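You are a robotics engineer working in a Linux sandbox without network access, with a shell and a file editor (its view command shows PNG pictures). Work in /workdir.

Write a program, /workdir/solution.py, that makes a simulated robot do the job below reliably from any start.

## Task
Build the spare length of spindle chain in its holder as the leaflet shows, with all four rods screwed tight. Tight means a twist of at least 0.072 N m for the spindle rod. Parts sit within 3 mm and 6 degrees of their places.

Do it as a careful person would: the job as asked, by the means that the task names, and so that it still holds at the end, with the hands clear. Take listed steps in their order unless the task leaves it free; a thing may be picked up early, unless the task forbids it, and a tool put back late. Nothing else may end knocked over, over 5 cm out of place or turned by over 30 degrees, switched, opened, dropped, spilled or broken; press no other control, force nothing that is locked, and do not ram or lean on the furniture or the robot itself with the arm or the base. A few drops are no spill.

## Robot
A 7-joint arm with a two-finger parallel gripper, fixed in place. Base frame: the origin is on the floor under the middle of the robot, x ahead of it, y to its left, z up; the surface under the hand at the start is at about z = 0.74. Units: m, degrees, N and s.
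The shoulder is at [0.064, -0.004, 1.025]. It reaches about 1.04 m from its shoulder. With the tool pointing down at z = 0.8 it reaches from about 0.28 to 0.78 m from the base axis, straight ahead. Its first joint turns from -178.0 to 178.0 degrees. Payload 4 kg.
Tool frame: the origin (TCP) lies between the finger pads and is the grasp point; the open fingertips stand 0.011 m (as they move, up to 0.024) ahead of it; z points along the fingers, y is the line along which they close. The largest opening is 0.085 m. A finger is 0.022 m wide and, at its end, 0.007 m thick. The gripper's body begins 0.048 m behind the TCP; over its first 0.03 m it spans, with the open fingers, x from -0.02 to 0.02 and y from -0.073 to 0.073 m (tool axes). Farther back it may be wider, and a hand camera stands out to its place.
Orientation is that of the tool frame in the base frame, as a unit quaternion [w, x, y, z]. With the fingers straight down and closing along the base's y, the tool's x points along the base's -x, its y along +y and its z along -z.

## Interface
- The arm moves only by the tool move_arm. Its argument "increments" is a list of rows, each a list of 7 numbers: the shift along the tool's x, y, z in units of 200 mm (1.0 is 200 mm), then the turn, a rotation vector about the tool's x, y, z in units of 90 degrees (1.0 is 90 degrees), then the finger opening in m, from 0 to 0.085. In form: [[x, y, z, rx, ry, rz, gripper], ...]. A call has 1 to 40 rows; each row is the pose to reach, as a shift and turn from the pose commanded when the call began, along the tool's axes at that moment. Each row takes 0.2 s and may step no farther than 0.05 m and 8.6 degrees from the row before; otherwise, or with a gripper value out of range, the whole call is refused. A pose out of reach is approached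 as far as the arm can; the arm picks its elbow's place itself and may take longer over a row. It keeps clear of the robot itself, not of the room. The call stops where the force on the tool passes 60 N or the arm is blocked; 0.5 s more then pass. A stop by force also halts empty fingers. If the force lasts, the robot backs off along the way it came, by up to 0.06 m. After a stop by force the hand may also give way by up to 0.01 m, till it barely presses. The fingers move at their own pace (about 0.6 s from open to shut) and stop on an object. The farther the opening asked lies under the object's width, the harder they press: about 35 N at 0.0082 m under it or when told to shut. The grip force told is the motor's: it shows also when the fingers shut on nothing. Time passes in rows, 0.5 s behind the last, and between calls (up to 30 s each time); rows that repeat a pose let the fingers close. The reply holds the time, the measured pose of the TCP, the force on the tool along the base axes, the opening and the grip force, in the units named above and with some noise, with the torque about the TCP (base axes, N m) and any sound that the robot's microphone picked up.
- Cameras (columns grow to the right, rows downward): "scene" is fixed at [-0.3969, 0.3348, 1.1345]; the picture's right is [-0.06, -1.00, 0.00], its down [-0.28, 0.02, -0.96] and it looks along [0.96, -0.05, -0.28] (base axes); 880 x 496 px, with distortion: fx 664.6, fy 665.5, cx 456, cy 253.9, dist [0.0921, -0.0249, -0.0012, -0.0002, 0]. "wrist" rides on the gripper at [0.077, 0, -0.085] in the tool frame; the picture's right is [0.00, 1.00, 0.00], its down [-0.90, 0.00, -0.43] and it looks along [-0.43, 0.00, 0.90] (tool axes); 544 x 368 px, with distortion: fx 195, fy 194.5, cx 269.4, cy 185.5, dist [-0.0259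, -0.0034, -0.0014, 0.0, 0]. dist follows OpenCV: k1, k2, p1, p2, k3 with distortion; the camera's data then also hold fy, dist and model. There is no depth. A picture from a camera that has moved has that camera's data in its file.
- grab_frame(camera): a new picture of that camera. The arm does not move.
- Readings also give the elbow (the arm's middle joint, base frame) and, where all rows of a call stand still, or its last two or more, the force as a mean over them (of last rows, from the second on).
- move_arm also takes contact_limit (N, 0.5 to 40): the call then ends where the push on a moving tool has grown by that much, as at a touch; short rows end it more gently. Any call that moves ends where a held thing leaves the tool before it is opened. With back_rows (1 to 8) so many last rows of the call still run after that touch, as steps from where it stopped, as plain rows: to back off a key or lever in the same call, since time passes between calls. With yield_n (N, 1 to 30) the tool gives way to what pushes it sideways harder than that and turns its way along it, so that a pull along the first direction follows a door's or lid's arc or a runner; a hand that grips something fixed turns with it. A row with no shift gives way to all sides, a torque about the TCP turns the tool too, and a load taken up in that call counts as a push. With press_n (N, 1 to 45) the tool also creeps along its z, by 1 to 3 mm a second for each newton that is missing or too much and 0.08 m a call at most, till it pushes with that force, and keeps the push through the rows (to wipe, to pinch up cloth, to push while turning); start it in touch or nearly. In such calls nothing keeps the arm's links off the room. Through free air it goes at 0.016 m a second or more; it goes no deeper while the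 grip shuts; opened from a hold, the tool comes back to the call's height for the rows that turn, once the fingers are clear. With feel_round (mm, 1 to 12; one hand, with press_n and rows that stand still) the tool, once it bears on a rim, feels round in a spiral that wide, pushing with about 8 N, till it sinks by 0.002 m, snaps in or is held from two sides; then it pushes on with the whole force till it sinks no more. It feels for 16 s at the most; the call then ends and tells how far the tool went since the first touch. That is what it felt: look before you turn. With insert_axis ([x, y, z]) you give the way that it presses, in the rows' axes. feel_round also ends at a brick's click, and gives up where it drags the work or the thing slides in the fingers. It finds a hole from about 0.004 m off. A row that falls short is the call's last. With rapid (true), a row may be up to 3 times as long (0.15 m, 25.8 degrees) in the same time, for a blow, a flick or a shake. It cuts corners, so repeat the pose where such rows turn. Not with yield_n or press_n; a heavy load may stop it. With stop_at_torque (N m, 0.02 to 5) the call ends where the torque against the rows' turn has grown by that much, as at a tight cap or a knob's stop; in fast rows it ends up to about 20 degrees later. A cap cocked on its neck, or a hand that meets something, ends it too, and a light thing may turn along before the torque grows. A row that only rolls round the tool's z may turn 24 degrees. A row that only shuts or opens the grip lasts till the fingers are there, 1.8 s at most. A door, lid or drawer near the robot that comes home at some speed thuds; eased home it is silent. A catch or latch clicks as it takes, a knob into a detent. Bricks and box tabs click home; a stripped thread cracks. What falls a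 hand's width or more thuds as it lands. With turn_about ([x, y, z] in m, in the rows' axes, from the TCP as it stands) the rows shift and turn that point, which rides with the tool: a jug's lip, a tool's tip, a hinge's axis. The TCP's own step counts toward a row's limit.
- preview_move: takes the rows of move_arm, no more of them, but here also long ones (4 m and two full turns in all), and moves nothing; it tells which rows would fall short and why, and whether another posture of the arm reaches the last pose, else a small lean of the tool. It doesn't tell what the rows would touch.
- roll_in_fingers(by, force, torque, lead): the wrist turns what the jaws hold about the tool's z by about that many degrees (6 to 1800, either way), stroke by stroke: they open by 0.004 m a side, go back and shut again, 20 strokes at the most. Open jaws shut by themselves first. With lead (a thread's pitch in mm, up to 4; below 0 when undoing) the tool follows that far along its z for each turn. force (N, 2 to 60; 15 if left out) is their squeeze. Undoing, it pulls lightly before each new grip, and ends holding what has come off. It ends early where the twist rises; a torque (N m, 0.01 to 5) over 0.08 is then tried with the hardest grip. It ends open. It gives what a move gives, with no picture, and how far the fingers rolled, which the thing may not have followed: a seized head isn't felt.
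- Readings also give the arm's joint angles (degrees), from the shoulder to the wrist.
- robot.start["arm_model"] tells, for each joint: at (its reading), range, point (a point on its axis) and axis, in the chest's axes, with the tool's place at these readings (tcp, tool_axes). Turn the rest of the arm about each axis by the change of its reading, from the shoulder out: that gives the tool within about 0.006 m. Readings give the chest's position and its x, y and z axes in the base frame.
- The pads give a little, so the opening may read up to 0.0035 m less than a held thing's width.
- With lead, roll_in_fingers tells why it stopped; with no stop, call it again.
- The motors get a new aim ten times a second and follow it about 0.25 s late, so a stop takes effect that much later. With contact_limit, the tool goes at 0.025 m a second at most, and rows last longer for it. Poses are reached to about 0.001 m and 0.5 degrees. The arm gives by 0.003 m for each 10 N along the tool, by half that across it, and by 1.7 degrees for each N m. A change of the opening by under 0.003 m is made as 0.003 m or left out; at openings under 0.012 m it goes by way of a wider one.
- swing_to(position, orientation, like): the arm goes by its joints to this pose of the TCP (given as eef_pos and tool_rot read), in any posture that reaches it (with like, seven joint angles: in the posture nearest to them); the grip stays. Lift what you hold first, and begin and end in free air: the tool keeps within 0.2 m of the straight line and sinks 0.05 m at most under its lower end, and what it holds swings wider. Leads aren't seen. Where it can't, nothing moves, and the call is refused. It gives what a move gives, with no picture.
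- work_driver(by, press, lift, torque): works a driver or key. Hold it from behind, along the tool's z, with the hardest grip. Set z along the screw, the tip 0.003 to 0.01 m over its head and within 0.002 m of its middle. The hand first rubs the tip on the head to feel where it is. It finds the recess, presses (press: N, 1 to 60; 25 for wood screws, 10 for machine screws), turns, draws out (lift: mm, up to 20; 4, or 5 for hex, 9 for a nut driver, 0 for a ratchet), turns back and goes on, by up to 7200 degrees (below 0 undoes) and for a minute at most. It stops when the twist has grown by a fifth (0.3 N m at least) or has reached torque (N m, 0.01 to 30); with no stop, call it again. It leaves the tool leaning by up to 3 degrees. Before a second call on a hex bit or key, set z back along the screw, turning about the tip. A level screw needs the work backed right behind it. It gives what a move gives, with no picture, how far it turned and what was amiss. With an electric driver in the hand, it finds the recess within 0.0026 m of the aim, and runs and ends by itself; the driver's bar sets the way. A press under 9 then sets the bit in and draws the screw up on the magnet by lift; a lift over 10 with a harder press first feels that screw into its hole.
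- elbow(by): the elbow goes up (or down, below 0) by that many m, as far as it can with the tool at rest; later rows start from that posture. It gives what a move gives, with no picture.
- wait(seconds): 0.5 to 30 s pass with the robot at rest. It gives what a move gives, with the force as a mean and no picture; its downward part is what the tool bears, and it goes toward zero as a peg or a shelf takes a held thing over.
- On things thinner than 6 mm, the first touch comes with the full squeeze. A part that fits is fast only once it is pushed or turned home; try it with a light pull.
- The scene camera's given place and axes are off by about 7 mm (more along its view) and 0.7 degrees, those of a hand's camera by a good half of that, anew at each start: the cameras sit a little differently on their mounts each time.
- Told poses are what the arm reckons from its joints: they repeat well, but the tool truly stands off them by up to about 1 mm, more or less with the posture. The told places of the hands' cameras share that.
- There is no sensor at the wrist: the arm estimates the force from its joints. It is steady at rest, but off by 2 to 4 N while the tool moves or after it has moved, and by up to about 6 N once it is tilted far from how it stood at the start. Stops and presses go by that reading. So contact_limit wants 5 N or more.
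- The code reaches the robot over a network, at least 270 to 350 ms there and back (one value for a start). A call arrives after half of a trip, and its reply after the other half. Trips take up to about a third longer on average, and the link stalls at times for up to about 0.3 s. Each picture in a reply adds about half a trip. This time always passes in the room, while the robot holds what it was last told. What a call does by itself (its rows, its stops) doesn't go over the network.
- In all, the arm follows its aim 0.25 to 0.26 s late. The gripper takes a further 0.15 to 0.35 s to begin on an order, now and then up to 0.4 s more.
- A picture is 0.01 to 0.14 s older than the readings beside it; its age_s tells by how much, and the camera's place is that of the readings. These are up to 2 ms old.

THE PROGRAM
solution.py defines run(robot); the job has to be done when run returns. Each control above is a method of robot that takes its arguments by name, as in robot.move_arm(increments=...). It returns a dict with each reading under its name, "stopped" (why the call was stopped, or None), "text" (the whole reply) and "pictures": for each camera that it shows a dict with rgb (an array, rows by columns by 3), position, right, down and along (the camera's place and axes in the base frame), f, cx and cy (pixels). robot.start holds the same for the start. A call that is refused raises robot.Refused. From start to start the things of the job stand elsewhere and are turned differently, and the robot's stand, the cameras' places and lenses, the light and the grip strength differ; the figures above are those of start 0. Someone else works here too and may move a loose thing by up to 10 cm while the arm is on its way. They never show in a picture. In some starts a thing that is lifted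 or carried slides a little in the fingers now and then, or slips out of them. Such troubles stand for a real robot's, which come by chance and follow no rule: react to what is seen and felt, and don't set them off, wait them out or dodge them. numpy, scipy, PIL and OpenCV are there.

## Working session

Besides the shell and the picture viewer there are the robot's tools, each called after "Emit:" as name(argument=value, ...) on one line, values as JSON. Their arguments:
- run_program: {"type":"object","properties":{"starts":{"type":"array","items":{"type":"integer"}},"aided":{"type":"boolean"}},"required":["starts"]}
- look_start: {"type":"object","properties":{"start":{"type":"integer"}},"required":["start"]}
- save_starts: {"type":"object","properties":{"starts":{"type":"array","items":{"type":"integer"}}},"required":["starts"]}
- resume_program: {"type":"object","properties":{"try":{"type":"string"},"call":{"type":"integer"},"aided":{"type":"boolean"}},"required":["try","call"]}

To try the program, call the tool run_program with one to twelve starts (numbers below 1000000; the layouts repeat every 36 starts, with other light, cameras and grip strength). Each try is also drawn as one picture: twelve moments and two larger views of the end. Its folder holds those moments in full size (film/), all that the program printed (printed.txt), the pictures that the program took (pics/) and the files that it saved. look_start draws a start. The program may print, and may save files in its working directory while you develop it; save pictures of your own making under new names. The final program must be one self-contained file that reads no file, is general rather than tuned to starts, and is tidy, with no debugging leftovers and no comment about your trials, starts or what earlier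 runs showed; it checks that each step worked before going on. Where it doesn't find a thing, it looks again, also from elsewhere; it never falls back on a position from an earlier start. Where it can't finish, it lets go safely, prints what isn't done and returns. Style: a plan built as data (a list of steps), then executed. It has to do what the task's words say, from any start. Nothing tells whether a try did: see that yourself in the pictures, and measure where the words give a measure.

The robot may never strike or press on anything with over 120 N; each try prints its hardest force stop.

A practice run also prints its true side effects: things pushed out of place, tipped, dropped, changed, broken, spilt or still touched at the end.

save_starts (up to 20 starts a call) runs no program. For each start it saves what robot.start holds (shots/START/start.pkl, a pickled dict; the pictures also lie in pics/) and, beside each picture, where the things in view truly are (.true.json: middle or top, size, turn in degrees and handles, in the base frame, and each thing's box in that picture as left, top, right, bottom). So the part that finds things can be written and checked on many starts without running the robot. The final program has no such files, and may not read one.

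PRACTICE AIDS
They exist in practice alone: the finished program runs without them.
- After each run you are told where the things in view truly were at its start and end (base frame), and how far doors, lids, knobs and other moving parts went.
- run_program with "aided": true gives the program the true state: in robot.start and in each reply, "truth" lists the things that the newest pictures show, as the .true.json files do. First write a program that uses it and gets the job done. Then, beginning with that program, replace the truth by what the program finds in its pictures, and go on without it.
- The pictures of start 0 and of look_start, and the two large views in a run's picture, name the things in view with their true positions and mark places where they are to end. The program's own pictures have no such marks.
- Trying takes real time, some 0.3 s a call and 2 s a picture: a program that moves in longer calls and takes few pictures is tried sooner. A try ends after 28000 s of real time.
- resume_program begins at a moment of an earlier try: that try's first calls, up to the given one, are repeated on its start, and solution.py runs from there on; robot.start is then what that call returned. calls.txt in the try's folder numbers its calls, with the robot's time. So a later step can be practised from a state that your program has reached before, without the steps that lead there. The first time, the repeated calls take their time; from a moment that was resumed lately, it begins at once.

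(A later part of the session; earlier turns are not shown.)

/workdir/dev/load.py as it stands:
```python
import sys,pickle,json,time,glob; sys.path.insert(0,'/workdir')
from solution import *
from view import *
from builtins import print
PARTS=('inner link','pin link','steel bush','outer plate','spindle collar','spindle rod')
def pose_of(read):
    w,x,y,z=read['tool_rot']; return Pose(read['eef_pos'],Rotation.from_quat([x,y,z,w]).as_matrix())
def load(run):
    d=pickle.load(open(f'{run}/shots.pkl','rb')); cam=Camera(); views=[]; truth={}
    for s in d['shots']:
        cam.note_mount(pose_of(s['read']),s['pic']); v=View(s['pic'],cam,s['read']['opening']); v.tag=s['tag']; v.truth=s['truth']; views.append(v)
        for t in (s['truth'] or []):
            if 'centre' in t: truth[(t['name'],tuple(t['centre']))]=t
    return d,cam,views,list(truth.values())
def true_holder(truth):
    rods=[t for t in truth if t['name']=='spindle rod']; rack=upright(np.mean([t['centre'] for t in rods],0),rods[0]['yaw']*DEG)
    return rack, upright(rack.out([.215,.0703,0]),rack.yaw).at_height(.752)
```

Emit:
run_program(starts=[383001,625570,41427,817473,136235,575470,808438,364135,515845,686285,134138,870952], aided=false)

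```text
start 383001: the program ran to its end; ended at 1685 s after 586 calls; force stops 0; side effects: none; picture: runs/032_start383001/film.png
truly, at the start (base frame, m): inner link middle [0.245, 0.321, 0.748], turned 118.0 degrees; pin link middle [0.506, 0.225, 0.755], turned 150.0 degrees; steel bush middle [0.576, 0.398, 0.748], turned -100.0 degrees; outer plate middle [0.454, 0.426, 0.754], turned -45.0 degrees; pin link middle [0.346, 0.511, 0.755], turned -61.0 degrees; steel bush middle [0.293, 0.351, 0.748], turned -90.0 degrees; outer plate middle [0.486, 0.458, 0.754], turned -45.0 degrees; spindle collar middle [0.628, 0.262, 0.751], turned 179.0 degrees; spindle collar middle [0.401, 0.385, 0.751], turned -140.0 degrees; spindle collar middle [0.633, 0.02, 0.751], turned -140.0 degrees; spindle collar middle [0.665, 0.173, 0.751], turned 49.0 degrees; spindle rod middle [0.692, 0.235, 0.811], turned 135.0 degrees; spindle rod middle [0.725, 0.201, 0.811], turned 135.0 degrees; spindle rod middle [0.759, 0.167, 0.811], turned 135.0 degrees; spindle rod middle [0.793, 0.133, 0.811], turned 135.0 degrees
truly, at the end (base frame, m): inner link middle [0.541, 0.286, 0.763], turned -44.0 degrees; pin link middle [0.516, 0.311, 0.767], turned 134.0 degrees; steel bush middle [0.504, 0.323, 0.763], turned 172.0 degrees; outer plate middle [0.516, 0.31, 0.773], turned -45.0 degrees; pin link middle [0.566, 0.262, 0.767], turned -46.0 degrees; steel bush middle [0.578, 0.249, 0.763], turned 157.0 degrees; outer plate middle [0.566, 0.261, 0.773], turned -45.0 degrees; spindle collar middle [0.505, 0.324, 0.886], turned 121.0 degrees; spindle collar middle [0.554, 0.275, 0.886], turned 130.0 degrees; spindle collar middle [0.578, 0.249,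 0.886], turned 173.0 degrees; spindle collar middle [0.529, 0.298, 0.886], turned -14.0 degrees; spindle rod middle [0.504, 0.323, 0.841], turned 144.0 degrees; spindle rod middle [0.529, 0.298, 0.841], turned 161.0 degrees; spindle rod middle [0.554, 0.274, 0.841], turned 161.0 degrees; spindle rod middle [0.578, 0.249, 0.841], turned 163.0 degrees; leaflet middle [0.79, 0.429, 0.873], turned -47.0 degrees
pin link at +35 mm: the fingers missed the pin link
The chain is built and its rods are tight.

start 625570: the program did not end by itself; ended at 43 s after 29 calls; force stops 0; side effects: none; picture: runs/032_start625570/film.png
truly, at the start (base frame, m): inner link middle [0.371, 0.653, 0.748], turned 132.0 degrees; pin link middle [0.29, 0.498, 0.755], turned 119.0 degrees; steel bush middle [0.328, 0.423, 0.748], turned -35.0 degrees; outer plate middle [0.313, 0.567, 0.754], turned -45.0 degrees; pin link middle [0.328, 0.334, 0.755], turned 112.0 degrees; steel bush middle [0.21, 0.66, 0.748], turned 94.0 degrees; outer plate middle [0.338, 0.593, 0.754], turned -39.0 degrees; spindle collar middle [0.423, 0.567, 0.751], turned -123.0 degrees; spindle collar middle [0.272, 0.397, 0.751], turned 122.0 degrees; spindle collar middle [0.547, 0.213, 0.751], turned -49.0 degrees; spindle collar middle [0.571, 0.119, 0.751], turned 46.0 degrees; spindle rod middle [0.55, 0.376, 0.811], turned 135.0 degrees; spindle rod middle [0.584, 0.342, 0.811], turned 135.0 degrees; spindle rod middle [0.618, 0.308, 0.811], turned 135.0 degrees; spindle rod middle [0.652, 0.274, 0.811], turned 135.0 degrees; leaflet middle [0.534, 0.68, 0.873], turned -49.0 degrees
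truly, at the end (base frame, m): inner link middle [0.371, 0.653, 0.748], turned 132.0 degrees; pin link middle [0.29, 0.498, 0.755], turned 119.0 degrees; steel bush middle [0.328, 0.423, 0.748], turned -35.0 degrees; outer plate middle [0.313, 0.567, 0.754], turned -45.0 degrees; pin link middle [0.328, 0.334, 0.755], turned 112.0 degrees; steel bush middle [0.21, 0.66, 0.748], turned 94.0 degrees; outer plate middle [0.338, 0.593, 0.754], turned -39.0 degrees; spindle collar middle [0.423, 0.567, 0.751], turned -123.0 degrees; spindle collar middle [0.272, 0.397, 0.751], turned 122.0 degrees; spindle collar middle [0.547, 0.213, 0.751], turned -49.0 degrees; spindle collar middle [0.571, 0.119, 0.751], turned 46.0 degrees; spindle rod middle [0.55, 0.376, 0.811], turned 135.0 degrees; spindle rod middle [0.584, 0.342, 0.811], turned 135.0 degrees; spindle rod middle [0.652, 0.274, 0.811], turned 135.0 degrees; leaflet middle [0.534, 0.68, 0.873], turned -49.0 degrees; sample cover middle [0.732, 0.166, 0.755], turned 45.0 degrees

start 41427: the program ran to its end; ended at 1583 s after 525 calls; force stops 0; side effects: none; picture: runs/032_start41427/film.png
truly, at the start (base frame, m): inner link middle [0.374, 0.461, 0.748], turned 114.0 degrees; pin link middle [0.374, 0.569, 0.755], turned -86.0 degrees; steel bush middle [0.331, 0.532, 0.748], turned -169.0 degrees; outer plate middle [0.453, 0.503, 0.754], turned -44.0 degrees; pin link middle [0.492, 0.289, 0.755], turned -58.0 degrees; steel bush middle [0.546, 0.446, 0.748], turned -117.0 degrees; outer plate middle [0.486, 0.529, 0.754], turned -45.0 degrees; spindle collar middle [0.36, 0.277, 0.751], turned 1.0 degrees; spindle collar middle [0.502, 0.203, 0.751], turned 51.0 degrees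; spindle collar middle [0.536, 0.131, 0.751], turned -173.0 degrees; spindle collar middle [0.544, 0.064, 0.751], turned 159.0 degrees; spindle rod middle [0.692, 0.305, 0.811], turned 135.0 degrees; spindle rod middle [0.725, 0.272, 0.811], turned 135.0 degrees; spindle rod middle [0.759, 0.238, 0.811], turned 135.0 degrees; spindle rod middle [0.793, 0.204, 0.811], turned 135.0 degrees
truly, at the end (base frame, m): inner link middle [0.541, 0.357, 0.763], turned -44.0 degrees; steel bush middle [0.579, 0.32, 0.763], turned 88.0 degrees; outer plate middle [0.516, 0.381, 0.773], turned -45.0 degrees; steel bush middle [0.504, 0.394, 0.763], turned 114.0 degrees; outer plate middle [0.566, 0.332, 0.773], turned -45.0 degrees; spindle collar middle [0.529, 0.369, 0.886], turned -86.0 degrees; spindle collar middle [0.504, 0.394, 0.886], turned -24.0 degrees; spindle collar middle [0.554, 0.345, 0.886], turned 121.0 degrees; spindle collar middle [0.579, 0.319, 0.886], turned 68.0 degrees; spindle rod middle [0.504, 0.394, 0.841], turned 141.0 degrees; spindle rod middle [0.529, 0.369, 0.841], turned 167.0 degrees; spindle rod middle [0.554, 0.345, 0.841], turned 164.0 degrees; spindle rod middle [0.579, 0.32, 0.841], turned 157.0 degrees; leaflet middle [0.791, 0.446, 0.873], turned -58.0 degrees; sample cover middle [0.873, 0.095, 0.755], turned 45.0 degrees
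truly, parts that move: brown mailer left inner wall turns from 90 (shut) to 0 (open) degrees: 0 at the start, 0 to 0 on the way, 0 at the end
steel bush at -52.5 mm: the steel bush is no longer where it was
The chain is built and its rods are tight.

start 817473: the program ran to its end; ended at 1583 s after 529 calls; force stops 0; side effects: none; picture: runs/032_start817473/film.png
truly, at the start (base frame, m): inner link middle [0.64, -0.052, 0.748], turned -133.0 degrees; pin link middle [0.382, 0.175, 0.755], turned 130.0 degrees; steel bush middle [0.333, -0.056, 0.748], turned 86.0 degrees; outer plate middle [0.522, 0.08, 0.754], turned -90.0 degrees; pin link middle [0.625, 0.149, 0.755], turned -71.0 degrees; steel bush middle [0.471, 0.189, 0.748], turned -94.0 degrees; outer plate middle [0.568, 0.08, 0.754], turned -90.0 degrees; spindle collar middle [0.37, -0.138, 0.751], turned -162.0 degrees; spindle collar middle [0.445, -0.143, 0.751], turned 113.0 degrees; spindle collar middle [0.459, -0.306, 0.751], turned -40.0 degrees; spindle collar middle [0.464, -0.24, 0.751], turned -170.0 degrees; spindle rod middle [0.555, -0.223, 0.811], turned 90.0 degrees; spindle rod middle [0.555, -0.271, 0.811], turned 90.0 degrees; spindle rod middle [0.555, -0.319, 0.811], turned 90.0 degrees; spindle rod middle [0.555, -0.367, 0.811], turned 90.0 degrees; good cover middle [0.58, 0.53, 0.863], turned -117.0 degrees
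truly, at the end (base frame, m): inner link middle [0.485, -0.079, 0.763], turned 91.0 degrees; pin link middle [0.485, -0.115, 0.767], turned 89.0 degrees; steel bush middle [0.485, -0.027, 0.763], turned 3.0 degrees; outer plate middle [0.485, -0.045, 0.773], turned -91.0 degrees; pin link middle [0.485, -0.045, 0.767], turned -90.0 degrees; steel bush middle [0.485, -0.133, 0.763], turned 153.0 degrees; outer plate middle [0.485, -0.115, 0.773], turned -90.0 degrees; spindle collar middle [0.485, -0.062, 0.886], turned 139.0 degrees; spindle collar middle [0.485, -0.027, 0.886], turned 22.0 degrees; spindle collar middle [0.485, -0.133, 0.886], turned -83.0 degrees; spindle collar middle [0.486, -0.097, 0.886], turned 129.0 degrees; spindle rod middle [0.485, -0.027, 0.841], turned 98.0 degrees; spindle rod middle [0.485, -0.062, 0.841], turned 102.0 degrees; spindle rod middle [0.486, -0.097, 0.841], turned 130.0 degrees; spindle rod middle [0.485, -0.133, 0.841], turned 114.0 degrees; leaflet middle [0.793, -0.16, 0.873], turned -92.0 degrees
The chain is built and its rods are tight.

start 136235: the program ran to its end; ended at 1500 s after 495 calls; force stops 0; side effects: none; picture: runs/032_start136235/film.png
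truly, at the start (base frame, m): inner link middle [0.451, 0.237, 0.748], turned -63.0 degrees; pin link middle [0.365, 0.651, 0.755], turned 87.0 degrees; steel bush middle [0.295, 0.379, 0.748], turned 124.0 degrees; outer plate middle [0.348, 0.461, 0.754], turned -45.0 degrees; pin link middle [0.28, 0.433, 0.755], turned 58.0 degrees; steel bush middle [0.299, 0.185, 0.748], turned 153.0 degrees; outer plate middle [0.379, 0.488, 0.754], turned -43.0 degrees; spindle collar middle [0.315, 0.318, 0.751], turned 122.0 degrees; spindle collar middle [0.568, 0.002, 0.751], turned 69.0 degrees; spindle collar middle [0.598, 0.332, 0.751], turned 102.0 degrees; spindle collar middle [0.745, 0.262, 0.751], turned -55.0 degrees; spindle rod middle [0.585, 0.27, 0.811], turned 135.0 degrees; spindle rod middle [0.619, 0.236, 0.811], turned 135.0 degrees; spindle rod middle [0.653, 0.202, 0.811], turned 135.0 degrees; spindle rod middle [0.687, 0.168, 0.811], turned 135.0 degrees; leaflet middle [0.638, 0.508, 0.873], turned -40.0 degrees
truly, at the end (base frame, m): inner link middle [0.435, 0.322, 0.763], turned -44.0 degrees; steel bush middle [0.397, 0.359, 0.763], turned -153.0 degrees; outer plate middle [0.41, 0.346, 0.773], turned -45.0 degrees; steel bush middle [0.472, 0.285, 0.763], turned 65.0 degrees; outer plate middle [0.46, 0.297, 0.773], turned -45.0 degrees; spindle collar middle [0.397, 0.359, 0.886], turned -177.0 degrees; spindle collar middle [0.448, 0.309, 0.886], turned 24.0 degrees; spindle collar middle [0.422, 0.334, 0.886], turned 23.0 degrees; spindle collar middle [0.473, 0.284, 0.886], turned -115.0 degrees; spindle rod middle [0.398, 0.359, 0.841], turned 145.0 degrees; spindle rod middle [0.422, 0.334, 0.841], turned 149.0 degrees; spindle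 rod middle [0.448, 0.31, 0.841], turned 145.0 degrees; spindle rod middle [0.472, 0.284, 0.841], turned 165.0 degrees; leaflet middle [0.638, 0.508, 0.873], turned -40.0 degrees
truly, parts that move: brown mailer left inner wall turns from 90 (shut) to 0 (open) degrees: 0 at the start, 0 to 0 on the way, 0 at the end
The chain is built and its rods are tight.

start 575470: the program ran to its end; ended at 1467 s after 464 calls; force stops 0; side effects: none; picture: runs/032_start575470/film.png
truly, at the start (base frame, m): inner link middle [0.204, 0.434, 0.748], turned 160.0 degrees; pin link middle [0.48, 0.104, 0.755], turned 58.0 degrees; steel bush middle [0.529, 0.314, 0.748], turned -39.0 degrees; outer plate middle [0.391, 0.437, 0.754], turned -43.0 degrees; pin link middle [0.348, 0.17, 0.755], turned -99.0 degrees; steel bush middle [0.352, 0.482, 0.748], turned 109.0 degrees; outer plate middle [0.416, 0.458, 0.754], turned -45.0 degrees; spindle collar middle [0.562, 0.414, 0.751], turned 69.0 degrees; spindle collar middle [0.379, 0.085, 0.751], turned 100.0 degrees; spindle collar middle [0.412, 0.163, 0.751], turned 49.0 degrees; spindle collar middle [0.678, 0.294, 0.751], turned -105.0 degrees; spindle rod middle [0.621, 0.235, 0.811], turned 135.0 degrees; spindle rod middle [0.655, 0.201, 0.811], turned 135.0 degrees; spindle rod middle [0.689, 0.167, 0.811], turned 135.0 degrees; spindle rod middle [0.723, 0.133, 0.811], turned 135.0 degrees; good cover middle [0.106, 0.785, 0.863], turned -72.0 degrees
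truly, at the end (base frame, m): inner link middle [0.47, 0.286, 0.763], turned -44.0 degrees; pin link middle [0.495, 0.262, 0.767], turned 134.0 degrees; steel bush middle [0.433, 0.323, 0.763], turned -120.0 degrees; outer plate middle [0.446, 0.31, 0.773], turned -45.0 degrees; pin link middle [0.445, 0.311, 0.767], turned -45.0 degrees; steel bush middle [0.508, 0.249, 0.763], turned -24.0 degrees; outer plate middle [0.495, 0.261, 0.773], turned -45.0 degrees; spindle collar middle [0.458, 0.299, 0.886], turned 23.0 degrees; spindle collar middle [0.508, 0.249, 0.886], turned 22.0 degrees; spindle collar middle [0.433, 0.323, 0.886], turned -23.0 degrees; spindle collar middle [0.483, 0.274, 0.886], turned -153.0 degrees; spindle rod middle [0.433, 0.323, 0.841], turned 143.0 degrees; spindle rod middle [0.458, 0.298, 0.841], turned 147.0 degrees; spindle rod middle [0.483, 0.274, 0.841], turned 176.0 degrees; spindle rod middle [0.507, 0.249, 0.841], turned 164.0 degrees; leaflet middle [0.73, 0.452, 0.873], turned -44.0 degrees
The chain is built and its rods are tight.

start 808438: the program ran to its end; ended at 1509 s after 493 calls; force stops 0; side effects: none; picture: runs/032_start808438/film.png
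truly, at the start (base frame, m): inner link middle [0.377, 0.431, 0.748], turned -157.0 degrees; pin link middle [0.489, 0.607, 0.755], turned 153.0 degrees; steel bush middle [0.497, 0.165, 0.748], turned 13.0 degrees; outer plate middle [0.454, 0.426, 0.754], turned -45.0 degrees; pin link middle [0.402, 0.34, 0.755], turned -46.0 degrees; steel bush middle [0.377, 0.286, 0.748], turned -74.0 degrees; outer plate middle [0.486, 0.458, 0.754], turned -45.0 degrees; spindle collar middle [0.551, 0.033, 0.751], turned 7.0 degrees; spindle collar middle [0.535, 0.111, 0.751], turned -72.0 degrees; spindle collar middle [0.342, 0.256, 0.751], turned 133.0 degrees; spindle collar middle [0.562, -0.019, 0.751], turned 36.0 degrees; spindle rod middle [0.692, 0.235, 0.811], turned 135.0 degrees; spindle rod middle [0.725, 0.201, 0.811], turned 135.0 degrees; spindle rod middle [0.759, 0.167, 0.811], turned 135.0 degrees; spindle rod middle [0.793, 0.133, 0.811], turned 135.0 degrees; sample cover middle [0.873, 0.025, 0.755], turned 45.0 degrees
truly, at the end (base frame, m): inner link middle [0.541, 0.286, 0.763], turned 136.0 degrees; pin link middle [0.566, 0.262, 0.767], turned 134.0 degrees; steel bush middle [0.504, 0.323, 0.763], turned -59.0 degrees; outer plate middle [0.516, 0.31, 0.773], turned -45.0 degrees; pin link middle [0.516, 0.311, 0.767], turned -45.0 degrees; steel bush middle [0.579, 0.249, 0.763], turned -156.0 degrees; outer plate middle [0.566, 0.262, 0.773], turned -46.0 degrees; spindle collar middle [0.554, 0.274, 0.886], turned -34.0 degrees; spindle collar middle [0.504, 0.324, 0.886], turned -130.0 degrees; spindle collar middle [0.529, 0.299, 0.886], turned 43.0 degrees; spindle collar middle [0.579, 0.249, 0.886], turned -57.0 degrees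; spindle rod middle [0.504, 0.323, 0.841], turned 143.0 degrees; spindle rod middle [0.529, 0.298, 0.841], turned 166.0 degrees; spindle rod middle [0.554, 0.274, 0.841], turned 158.0 degrees; spindle rod middle [0.578, 0.249, 0.841], turned 164.0 degrees; leaflet middle [0.721, 0.444, 0.873], turned -37.0 degrees
truly, parts that move: brown mailer left inner wall turns from 90 (shut) to 0 (open) degrees: 0 at the start, 0 to 0 on the way, 0 at the end
The chain is built and its rods are tight.

start 364135: the program ran to its end; ended at 2226 s after 830 calls; force stops 0; side effects: none; picture: runs/032_start364135/film.png
truly, at the start (base frame, m): inner link middle [0.318, 0.342, 0.748], turned -90.0 degrees; pin link middle [0.413, 0.258, 0.755], turned 109.0 degrees; steel bush middle [0.473, 0.108, 0.748], turned -31.0 degrees; outer plate middle [0.348, 0.461, 0.754], turned -45.0 degrees; pin link middle [0.209, 0.397, 0.755], turned -143.0 degrees; steel bush middle [0.106, 0.368, 0.748], turned -13.0 degrees; outer plate middle [0.376, 0.486, 0.754], turned -42.0 degrees; spindle collar middle [0.262, 0.441, 0.751], turned -157.0 degrees; spindle collar middle [0.534, 0.252, 0.751], turned 125.0 degrees; spindle collar middle [0.52, 0.332, 0.751], turned 79.0 degrees; spindle collar middle [0.306, 0.232, 0.751], turned -71.0 degrees; spindle rod middle [0.585, 0.27, 0.811], turned 135.0 degrees; spindle rod middle [0.619, 0.236, 0.811], turned 135.0 degrees; spindle rod middle [0.653, 0.202, 0.811], turned 135.0 degrees; spindle rod middle [0.687, 0.168, 0.811], turned 135.0 degrees; good cover middle [0.071, 0.82, 0.863], turned -72.0 degrees
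truly, at the end (base frame, m): inner link middle [0.435, 0.322, 0.763], turned 136.0 degrees; pin link middle [0.46, 0.297, 0.767], turned 133.0 degrees; steel bush middle [0.398, 0.359, 0.763], turned 91.0 degrees; outer plate middle [0.41, 0.346, 0.773], turned -44.0 degrees; pin link middle [0.41, 0.346, 0.767], turned 136.0 degrees; steel bush middle [0.472, 0.284, 0.763], turned -116.0 degrees; outer plate middle [0.46, 0.297, 0.773], turned -46.0 degrees; spindle collar middle [0.448, 0.309, 0.886], turned 98.0 degrees; spindle collar middle [0.472, 0.283, 0.886], turned 141.0 degrees; spindle collar middle [0.423, 0.334, 0.886], turned 4.0 degrees; spindle collar middle [0.397, 0.358, 0.886], turned 22.0 degrees; spindle rod middle [0.397, 0.358, 0.841], turned 146.0 degrees; spindle rod middle [0.423, 0.334, 0.841], turned 145.0 degrees; spindle rod middle [0.448, 0.309, 0.841], turned 144.0 degrees; spindle rod middle [0.472, 0.284, 0.841], turned 173.0 degrees; leaflet middle [0.588, 0.596, 0.873], turned -42.0 degrees
truly, parts that move: brown mailer left inner wall turns from 90 (shut) to 0 (open) degrees: 0 at the start, 0 to 0 on the way, 0 at the end
spindle rod at +52.5 mm: the part slipped out of the fingers
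spindle rod at +52.5 mm: the part slipped out of the fingers
spindle rod at +52.5 mm: the arm did not get where it was sent
spindle rod at +52.5 mm: no such part is to be seen within reach
spindle rod at +52.5 mm: no such part is to be seen within reach
spindle rod at +52.5 mm: no such part is to be seen within reach
spindle rod at +52.5 mm: no such part is to be seen within reach
The chain is built and its rods are tight.

start 515845: the program ran to its end; ended at 1698 s after 561 calls; force stops 0; side effects: none; picture: runs/032_start515845/film.png
truly, at the start (base frame, m): inner link middle [0.479, 0.373, 0.748], turned 10.0 degrees; pin link middle [0.538, 0.317, 0.755], turned 77.0 degrees; steel bush middle [0.262, 0.216, 0.748], turned -68.0 degrees; outer plate middle [0.394, 0.437, 0.754], turned -46.0 degrees; pin link middle [0.305, 0.479, 0.755], turned -106.0 degrees; steel bush middle [0.513, 0.114, 0.748], turned -53.0 degrees; outer plate middle [0.416, 0.458, 0.754], turned -45.0 degrees; spindle collar middle [0.648, -0.018, 0.751], turned -118.0 degrees; spindle collar middle [0.337, 0.299, 0.751], turned -5.0 degrees; spindle collar middle [0.607, 0.314, 0.751], turned -77.0 degrees; spindle collar middle [0.63, 0.038, 0.751], turned 98.0 degrees; spindle rod middle [0.621, 0.235, 0.811], turned 135.0 degrees; spindle rod middle [0.655, 0.201, 0.811], turned 135.0 degrees; spindle rod middle [0.689, 0.167, 0.811], turned 135.0 degrees; spindle rod middle [0.723, 0.133, 0.811], turned 135.0 degrees; sample cover middle [0.803, 0.025, 0.755], turned 45.0 degrees
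truly, at the end (base frame, m): inner link middle [0.47, 0.286, 0.763], turned -43.0 degrees; pin link middle [0.495, 0.262, 0.767], turned 134.0 degrees; steel bush middle [0.507, 0.249, 0.763], turned -165.0 degrees; outer plate middle [0.445, 0.31, 0.773], turned -45.0 degrees; pin link middle [0.445, 0.311, 0.767], turned -45.0 degrees; steel bush middle [0.433, 0.323, 0.763], turned -115.0 degrees; outer plate middle [0.495, 0.262, 0.773], turned -45.0 degrees; spindle collar middle [0.508, 0.249, 0.886], turned -158.0 degrees; spindle collar middle [0.458, 0.299, 0.886], turned -111.0 degrees; spindle collar middle [0.433, 0.324, 0.886], turned -154.0 degrees; spindle collar middle [0.483, 0.274, 0.886], turned 55.0 degrees; spindle rod middle [0.433, 0.323, 0.841], turned 143.0 degrees; spindle rod middle [0.458, 0.298, 0.841], turned 149.0 degrees; spindle rod middle [0.483, 0.274, 0.841], turned 175.0 degrees; spindle rod middle [0.507, 0.249, 0.841], turned 161.0 degrees; leaflet middle [0.76, 0.397, 0.873], turned -39.0 degrees
pin link at -35 mm: the part slipped out of the fingers
The chain is built and its rods are tight.

start 686285: the program ran to its end; ended at 1587 s after 522 calls; force stops 0; side effects: none; picture: runs/032_start686285/film.png
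truly, at the start (base frame, m): inner link middle [0.348, 0.273, 0.748], turned -25.0 degrees; pin link middle [0.507, 0.218, 0.755], turned 105.0 degrees; steel bush middle [0.387, 0.38, 0.748], turned 155.0 degrees; outer plate middle [0.464, 0.507, 0.754], turned -50.0 degrees; pin link middle [0.459, 0.348, 0.755], turned 130.0 degrees; steel bush middle [0.353, 0.481, 0.748], turned -148.0 degrees; outer plate middle [0.486, 0.529, 0.754], turned -45.0 degrees; spindle collar middle [0.381, 0.456, 0.751], turned 24.0 degrees; spindle collar middle [0.808, 0.147, 0.751], turned -130.0 degrees; spindle collar middle [0.547, 0.164, 0.751], turned 129.0 degrees; spindle collar middle [0.418, 0.271, 0.751], turned 118.0 degrees; spindle rod middle [0.692, 0.305, 0.811], turned 135.0 degrees; spindle rod middle [0.725, 0.272, 0.811], turned 135.0 degrees; spindle rod middle [0.759, 0.238, 0.811], turned 135.0 degrees; spindle rod middle [0.793, 0.204, 0.811], turned 135.0 degrees
truly, at the end (base frame, m): inner link middle [0.541, 0.357, 0.763], turned -44.0 degrees; pin link middle [0.566, 0.332, 0.767], turned 134.0 degrees; steel bush middle [0.503, 0.394, 0.763], turned 67.0 degrees; outer plate middle [0.516, 0.381, 0.773], turned -46.0 degrees; pin link middle [0.516, 0.381, 0.767], turned 134.0 degrees; steel bush middle [0.578, 0.319, 0.763], turned 46.0 degrees; outer plate middle [0.566, 0.332, 0.773], turned -46.0 degrees; spindle collar middle [0.504, 0.394, 0.886], turned -81.0 degrees; spindle collar middle [0.578, 0.319, 0.886], turned 123.0 degrees; spindle collar middle [0.528, 0.369, 0.886], turned 69.0 degrees; spindle collar middle [0.553, 0.344, 0.886], turned 24.0 degrees; spindle rod middle [0.504, 0.394, 0.841], turned 142.0 degrees;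 spindle rod middle [0.528, 0.369, 0.841], turned 148.0 degrees; spindle rod middle [0.554, 0.345, 0.841], turned 169.0 degrees; spindle rod middle [0.578, 0.32, 0.841], turned 163.0 degrees; leaflet middle [0.782, 0.504, 0.873], turned -51.0 degrees
spindle collar at -52.5 mm: the spindle collar is no longer where it was
The chain is built and its rods are tight.

start 134138: the program ran to its end; ended at 1528 s after 492 calls; force stops 0; side effects: none; picture: runs/032_start134138/film.png
truly, at the start (base frame, m): inner link middle [0.594, 0.284, 0.748], turned 133.0 degrees; pin link middle [0.312, 0.072, 0.755], turned 137.0 degrees; steel bush middle [0.614, -0.043, 0.748], turned -53.0 degrees; outer plate middle [0.522, 0.13, 0.754], turned -90.0 degrees; pin link middle [0.397, 0.231, 0.755], turned -57.0 degrees; steel bush middle [0.526, 0.196, 0.748], turned -143.0 degrees; outer plate middle [0.568, 0.13, 0.754], turned -90.0 degrees; spindle collar middle [0.675, -0.289, 0.751], turned -180.0 degrees; spindle collar middle [0.444, -0.015, 0.751], turned -128.0 degrees; spindle collar middle [0.347, -0.21, 0.751], turned -126.0 degrees; spindle collar middle [0.349, -0.37, 0.751], turned -66.0 degrees; spindle rod middle [0.555, -0.173, 0.811], turned 90.0 degrees; spindle rod middle [0.555, -0.221, 0.811], turned 90.0 degrees; spindle rod middle [0.555, -0.269, 0.811], turned 90.0 degrees; spindle rod middle [0.555, -0.317, 0.811], turned 90.0 degrees; leaflet middle [0.769, 0.06, 0.873], turned -83.0 degrees
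truly, at the end (base frame, m): inner link middle [0.485, -0.03, 0.763], turned 91.0 degrees; pin link middle [0.485, 0.005, 0.767], turned 90.0 degrees; steel bush middle [0.485, 0.022, 0.763], turned 32.0 degrees; outer plate middle [0.485, 0.004, 0.773], turned -90.0 degrees; pin link middle [0.485, -0.065, 0.767], turned -91.0 degrees; steel bush middle [0.485, -0.083, 0.763], turned 99.0 degrees; outer plate middle [0.485, -0.065, 0.773], turned -90.0 degrees; spindle collar middle [0.485, -0.047, 0.886], turned 119.0 degrees; spindle collar middle [0.485, 0.022, 0.886], turned -11.0 degrees; spindle collar middle [0.485, -0.013, 0.886], turned 174.0 degrees; spindle collar middle [0.485, -0.083, 0.886], turned -112.0 degrees; spindle rod middle [0.485, 0.022, 0.841], turned 99.0 degrees; spindle rod middle [0.485, -0.013, 0.841], turned 104.0 degrees; spindle rod middle [0.485, -0.047, 0.841], turned 96.0 degrees; spindle rod middle [0.485, -0.083, 0.841], turned 127.0 degrees; leaflet middle [0.769, 0.06, 0.873], turned -83.0 degrees
truly, parts that move: brown mailer left inner wall turns from 90 (shut) to 0 (open) degrees: 0 at the start, 0 to 0 on the way, 0 at the end
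spindle collar at -52.5 mm: the spindle collar is no longer where it was
The chain is built and its rods are tight.

start 870952: the program ran to its end; ended at 1856 s after 625 calls; force stops 0; side effects: none; picture: runs/032_start870952/film.png
truly, at the start (base frame, m): inner link middle [0.325, 0.556, 0.748], turned 91.0 degrees; pin link middle [0.342, 0.266, 0.755], turned 177.0 degrees; steel bush middle [0.314, 0.383, 0.748], turned 27.0 degrees; outer plate middle [0.472, 0.43, 0.754], turned -90.0 degrees; pin link middle [0.465, 0.516, 0.755], turned 154.0 degrees; steel bush middle [0.541, 0.259, 0.748], turned 165.0 degrees; outer plate middle [0.508, 0.429, 0.754], turned -85.0 degrees; spindle collar middle [0.482, 0.274, 0.751], turned 87.0 degrees; spindle collar middle [0.283, 0.112, 0.751], turned -30.0 degrees; spindle collar middle [0.631, -0.003, 0.751], turned 175.0 degrees; spindle collar middle [0.391, 0.228, 0.751], turned 153.0 degrees; spindle rod middle [0.505, 0.127, 0.811], turned 90.0 degrees; spindle rod middle [0.505, 0.079, 0.811], turned 90.0 degrees; spindle rod middle [0.505, 0.031, 0.811], turned 90.0 degrees; spindle rod middle [0.505, -0.017, 0.811], turned 90.0 degrees; leaflet middle [0.745, 0.314, 0.873], turned -83.0 degrees
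truly, at the end (base frame, m): inner link middle [0.435, 0.27, 0.763], turned 91.0 degrees; pin link middle [0.434, 0.306, 0.767], turned 90.0 degrees; steel bush middle [0.434, 0.218, 0.763], turned 67.0 degrees; outer plate middle [0.435, 0.235, 0.773], turned -91.0 degrees; pin link middle [0.435, 0.235, 0.767], turned 89.0 degrees; steel bush middle [0.434, 0.323, 0.763], turned -147.0 degrees; outer plate middle [0.434, 0.305, 0.773], turned -90.0 degrees; spindle collar middle [0.435, 0.254, 0.886], turned 178.0 degrees; spindle collar middle [0.434, 0.323, 0.886], turned 23.0 degrees; spindle collar middle [0.434, 0.288, 0.886], turned -104.0 degrees; spindle collar middle [0.434, 0.218, 0.886], turned -143.0 degrees; spindle rod middle [0.434, 0.323, 0.841], turned 66.0 degrees; spindle rod middle [0.434, 0.288, 0.841], turned 72.0 degrees; spindle rod middle [0.435, 0.253, 0.841], turned 87.0 degrees; spindle rod middle [0.434, 0.218, 0.841], turned 74.0 degrees; leaflet middle [0.745, 0.314, 0.873], turned -83.0 degrees
truly, parts that move: brown mailer left inner wall turns from 90 (shut) to 0 (open) degrees: 0 at the start, 0 to 0 on the way, 0 at the end; brown mailer left front ear turns from 90 (shut) to 0 (open) degrees: -0 at the start, -0 to -0 on the way, -0 at the end
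outer plate at +35 mm: no such part is to be seen within reach
outer plate at +35 mm: no such part is to be seen within reach
spindle rod at -52.5 mm: the part slipped out of the fingers
spindle rod at -17.5 mm: the part slipped out of the fingers
The chain is built and its rods are tight.
```

```bash
cd /workdir && md5sum solution.py && ls -la runs/032_start625570 runs/032_start625570/* | head -70; echo ---; cat runs/032_start625570/printed.txt; echo ---; cat runs/032_start625570/calls.txt | cut -c1-220; echo; free -m; uptime; df -h /workdir /tmp
```

```text
242d5801a2c5ef7802ec1359ca8c9e4a  solution.py
-rw-r--r-- 1 agent agent     566 Jan  1  1970 runs/032_start625570/calls.txt
-rw-r--r-- 1 agent agent 1322944 Jan  1  1970 runs/032_start625570/film.png
-rw-r--r-- 1 agent agent       0 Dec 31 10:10 runs/032_start625570/printed.txt
-rw-r--r-- 1 agent agent   84933 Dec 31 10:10 runs/032_start625570/solution.py

runs/032_start625570:
total 1396
drwxr-xr-x   4 agent agent    4096 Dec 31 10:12 .
drwxr-xr-x 118 agent agent    4096 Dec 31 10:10 ..
-rw-r--r--   1 agent agent     566 Jan  1  1970 calls.txt
drwxr-xr-x   2 agent agent    4096 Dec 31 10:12 film
-rw-r--r--   1 agent agent 1322944 Jan  1  1970 film.png
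drwxr-xr-x   2 agent agent    4096 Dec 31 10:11 pics
-rw-r--r--   1 agent agent       0 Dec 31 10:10 printed.txt
-rw-r--r--   1 agent agent   84933 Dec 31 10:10 solution.py

runs/032_start625570/film:
total 3292
drwxr-xr-x 2 agent agent   4096 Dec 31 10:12 .
drwxr-xr-x 4 agent agent   4096 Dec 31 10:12 ..
-rw-r--r-- 1 agent agent 282085 Jan  1  1970 00_0s.png
-rw-r--r-- 1 agent agent 276586 Jan  1  1970 01_5s.png
-rw-r--r-- 1 agent agent 276586 Jan  1  1970 02_5s.png
-rw-r--r-- 1 agent agent 278605 Jan  1  1970 03_11s.png
-rw-r--r-- 1 agent agent 278796 Jan  1  1970 04_17s.png
-rw-r--r-- 1 agent agent 277274 Jan  1  1970 05_22s.png
-rw-r--r-- 1 agent agent 277274 Jan  1  1970 06_22s.png
-rw-r--r-- 1 agent agent 277257 Jan  1  1970 07_29s.png
-rw-r--r-- 1 agent agent 276346 Jan  1  1970 08_36s.png
-rw-r--r-- 1 agent agent 277438 Jan  1  1970 09_42s.png
-rw-r--r-- 1 agent agent 277438 Jan  1  1970 10_42s.png
-rw-r--r-- 1 agent agent 285389 Jan  1  1970 11_43s.png

runs/032_start625570/pics:
total 4600
drwxr-xr-x 2 agent agent   4096 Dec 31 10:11 .
drwxr-xr-x 4 agent agent   4096 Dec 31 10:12 ..
-rw-r--r-- 1 agent agent    280 Jan  1  1970 000_scene.json
-rw-r--r-- 1 agent agent 552304 Jan  1  1970 000_scene.png
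-rw-r--r-- 1 agent agent    273 Jan  1  1970 000_wrist.json
-rw-r--r-- 1 agent agent 282444 Jan  1  1970 000_wrist.png
-rw-r--r-- 1 agent agent    279 Jan  1  1970 002_wrist.json
-rw-r--r-- 1 agent agent 260405 Jan  1  1970 002_wrist.png
-rw-r--r-- 1 agent agent    279 Jan  1  1970 005_wrist.json
-rw-r--r-- 1 agent agent 281716 Jan  1  1970 005_wrist.png
-rw-r--r-- 1 agent agent    275 Jan  1  1970 008_wrist.json
-rw-r--r-- 1 agent agent 278748 Jan  1  1970 008_wrist.png
-rw-r--r-- 1 agent agent    277 Jan  1  1970 010_wrist.json
-rw-r--r-- 1 agent agent 267515 Jan  1  1970 010_wrist.png
-rw-r--r-- 1 agent agent    276 Jan  1  1970 012_wrist.json
-rw-r--r-- 1 agent agent 266009 Jan  1  1970 012_wrist.png
-rw-r--r-- 1 agent agent    277 Jan  1  1970 015_wrist.json
-rw-r--r-- 1 agent agent 272760 Jan  1  1970 015_wrist.png
-rw-r--r-- 1 agent agent    279 Jan  1  1970 017_wrist.json
-rw-r--r-- 1 agent agent 257105 Jan  1  1970 017_wrist.png
-rw-r--r-- 1 agent agent    278 Jan  1  1970 020_wrist.json
-rw-r--r-- 1 agent agent 268687 Jan  1  1970 020_wrist.png
-rw-r--r-- 1 agent agent    277 Jan  1  1970 022_wrist.json
-rw-r--r-- 1 agent agent 278501 Jan  1  1970 022_wrist.png
-rw-r--r-- 1 agent agent    274 Jan  1  1970 026_wrist.json
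-rw-r--r-- 1 agent agent 275007 Jan  1  1970 026_wrist.png
-rw-r--r-- 1 agent agent    274 Jan  1  1970 028_wrist.json
-rw-r--r-- 1 agent agent 278125 Jan  1  1970 028_wrist.png
-rw-r--r-- 1 agent agent    277 Jan  1  1970 031_wrist.json
-rw-r--r-- 1 agent agent 261815 Jan  1  1970 031_wrist.png
-rw-r--r-- 1 agent agent    278 Jan  1  1970 033_wrist.json
-rw-r--r-- 1 agent agent 272106 Jan  1  1970 033_wrist.png
-rw-r--r-- 1 agent agent    279 Jan  1  1970 036_wrist.json
-rw-r--r-- 1 agent agent 261691 Jan  1  1970 036_wrist.png
---
---
1 4.9 s move_arm
2 5.2 s grab_frame
3 8.5 s move_arm
4 8.8 s grab_frame
5 11.5 s move_arm
6 11.8 s grab_frame
7 14.0 s move_arm
8 14.2 s grab_frame
9 16.4 s move_arm
10 16.7 s grab_frame
11 19.4 s move_arm
12 19.7 s grab_frame
13 21.7 s move_arm
14 22.0 s grab_frame
15 23.9 s move_arm
16 24.2 s grab_frame
17 26.3 s move_arm
18 26.6 s grab_frame
19 29.3 s move_arm
20 30.7 s move_arm
21 31.0 s grab_frame
22 33.4 s move_arm
23 33.7 s grab_frame
24 36.1 s move_arm
25 36.4 s grab_frame
26 39.5 s move_arm
27 39.8 s grab_frame
28 42.2 s move_arm
29 42.5 s grab_frame

               total        used        free      shared  buff/cache   available
Mem:            3984         268        3801          13          77        3715
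Swap:              0           0           0
 11:42:42 up 1 day,  2:13,  0 users,  load average: 0.00, 0.00, 0.00
Filesystem      Size  Used Avail Use% Mounted on
/dev/vda        252G  8.8G   73G  11% /
/dev/vda        252G  8.8G   73G  11% /
```

View /workdir/runs/032_start625570/film.png

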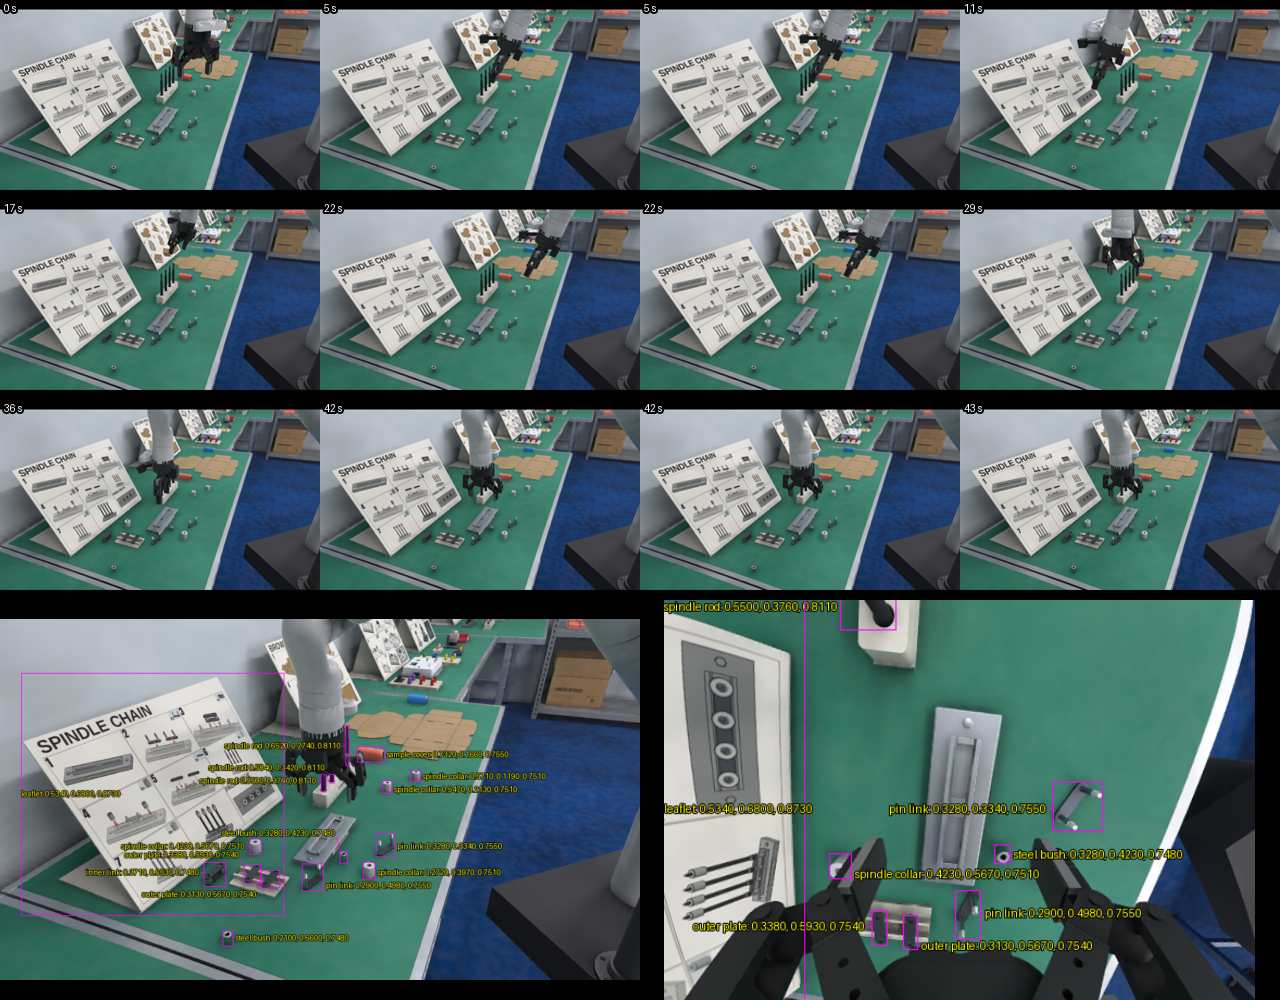

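```bash
cd /workdir && cat dev/show.py; echo ------; ls runs/032_start364135 runs/032_start364135/film; cat runs/032_start364135/printed.txt; ls runs/032_start364135/pics | grep png | tr '\n' ' '
```

```text
"""show.py run n1 n2 ... : crops round the tool for the pictures taken at these calls"""
from load import *
run=sys.argv[1]; d=pickle.load(open(glob.glob(f'runs/{run}*')[0]+'/shots.pkl','rb'))
ims=[]
for s in d['shots']:
    if str(s['n']) in sys.argv[2:]:
        im=crop(s['pic']['rgb'],270,200,200,190,2.6); cv2.putText(im,'%d %s'%(s['n'],s['tag']),(4,16),0,.55,(255,255,0),2); ims.append(im)
        tcp=np.array(s['read']['eef_pos'])
        print(s['n'],tcp,[(t['name'],t['centre'],t['yaw'],t['tilt']) for t in s['truth'] or [] if 'centre' in t and length((t['centre']-tcp)[:2])<.025])
sheet(ims,3,'pics/a.png')
------
runs/032_start364135:
calls.txt
film
film.png
pics
printed.txt
solution.py

runs/032_start364135/film:
00_0s.png
01_44s.png
02_101s.png
03_162s.png
04_227s.png
05_349s.png
06_670s.png
07_1088s.png
08_1273s.png
09_1569s.png
10_1840s.png
11_2226s.png
spindle rod at +52.5 mm: the part slipped out of the fingers
spindle rod at +52.5 mm: the part slipped out of the fingers
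spindle rod at +52.5 mm: the arm did not get where it was sent
spindle rod at +52.5 mm: no such part is to be seen within reach
spindle rod at +52.5 mm: no such part is to be seen within reach
spindle rod at +52.5 mm: no such part is to be seen within reach
spindle rod at +52.5 mm: no such part is to be seen within reach
The chain is built and its rods are tight.
000_scene.png 000_wrist.png 003_wrist.png 005_wrist.png 008_wrist.png 010_wrist.png 013_wrist.png 015_wrist.png 018_wrist.png 020_wrist.png 023_wrist.png 027_wrist.png 029_wrist.png 032_wrist.png 034_wrist.png 037_wrist.png 041_wrist.png 046_wrist.png 050_wrist.png 070_wrist.png 075_wrist.png 079_wrist.png 097_wrist.png 105_wrist.png 109_wrist.png 124_wrist.png 132_wrist.png 136_wrist.png 155_wrist.png 163_wrist.png 166_wrist.png 185_wrist.png 192_wrist.png 195_wrist.png 208_wrist.png 215_wrist.png 218_wrist.png 237_wrist.png 244_wrist.png 247_wrist.png 279_wrist.png 288_wrist.png 291_wrist.png 329_wrist.png 337_wrist.png 341_wrist.png 367_wrist.png 377_wrist.png 379_wrist.png 381_wrist.png 383_wrist.png 385_wrist.png 387_wrist.png 389_wrist.png 391_wrist.png 393_wrist.png 395_wrist.png 398_wrist.png 400_wrist.png 402_wrist.png 404_wrist.png 406_wrist.png 408_wrist.png 410_wrist.png 412_wrist.png 414_wrist.png 416_wrist.png 418_wrist.png 420_wrist.png 422_wrist.png 438_wrist.png 440_wrist.png 442_wrist.png 444_wrist.png 446_wrist.png 448_wrist.png 450_wrist.png 452_wrist.png 463_wrist.png 466_wrist.png 468_wrist.png 471_wrist.png 473_wrist.png 475_wrist.png 479_wrist.png 481_wrist.png 483_wrist.png 485_wrist.png 487_wrist.png 489_wrist.png 491_wrist.png 493_wrist.png 495_wrist.png 498_wrist.png 500_wrist.png 502_wrist.png 504_wrist.png 506_wrist.png 508_wrist.png 510_wrist.png 512_wrist.png 514_wrist.png 516_wrist.png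 518_wrist.png 520_wrist.png 522_wrist.png 524_wrist.png 536_wrist.png 538_wrist.png 540_wrist.png 542_wrist.png 544_wrist.png 546_wrist.png 549_wrist.png 551_wrist.png 553_wrist.png 558_wrist.png 560_wrist.png 562_wrist.png 564_wrist.png 566_wrist.png 568_wrist.png 570_wrist.png 572_wrist.png 583_wrist.png 585_wrist.png 587_wrist.png 590_wrist.png 592_wrist.png 595_wrist.png 598_wrist.png 600_wrist.png 602_wrist.png 606_wrist.png 608_wrist.png 610_wrist.png 612_wrist.png 614_wrist.png 616_wrist.png 618_wrist.png 620_wrist.png 622_wrist.png 624_wrist.png 626_wrist.png 628_wrist.png 630_wrist.png 632_wrist.png 634_wrist.png 636_wrist.png 639_wrist.png 641_wrist.png 643_wrist.png 645_wrist.png 647_wrist.png 649_wrist.png 651_wrist.png 662_wrist.png 664_wrist.png 666_wrist.png 669_wrist.png 671_wrist.png 673_wrist.png 677_wrist.png 679_wrist.png 681_wrist.png 685_wrist.png 687_wrist.png 689_wrist.png 691_wrist.png 693_wrist.png 695_wrist.png 697_wrist.png 699_wrist.png 708_wrist.png 710_wrist.png 712_wrist.png 716_wrist.png 718_wrist.png 720_wrist.png 722_wrist.png 733_wrist.png 745_wrist.png 754_wrist.png 760_wrist.png 791_wrist.png 798_wrist.png 801_wrist.png 816_wrist.png 821_wrist.png 824_wrist.png 841_wrist.png 848_wrist.png 851_wrist.png 868_wrist.png 875_wrist.png 878_wrist.png 
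```

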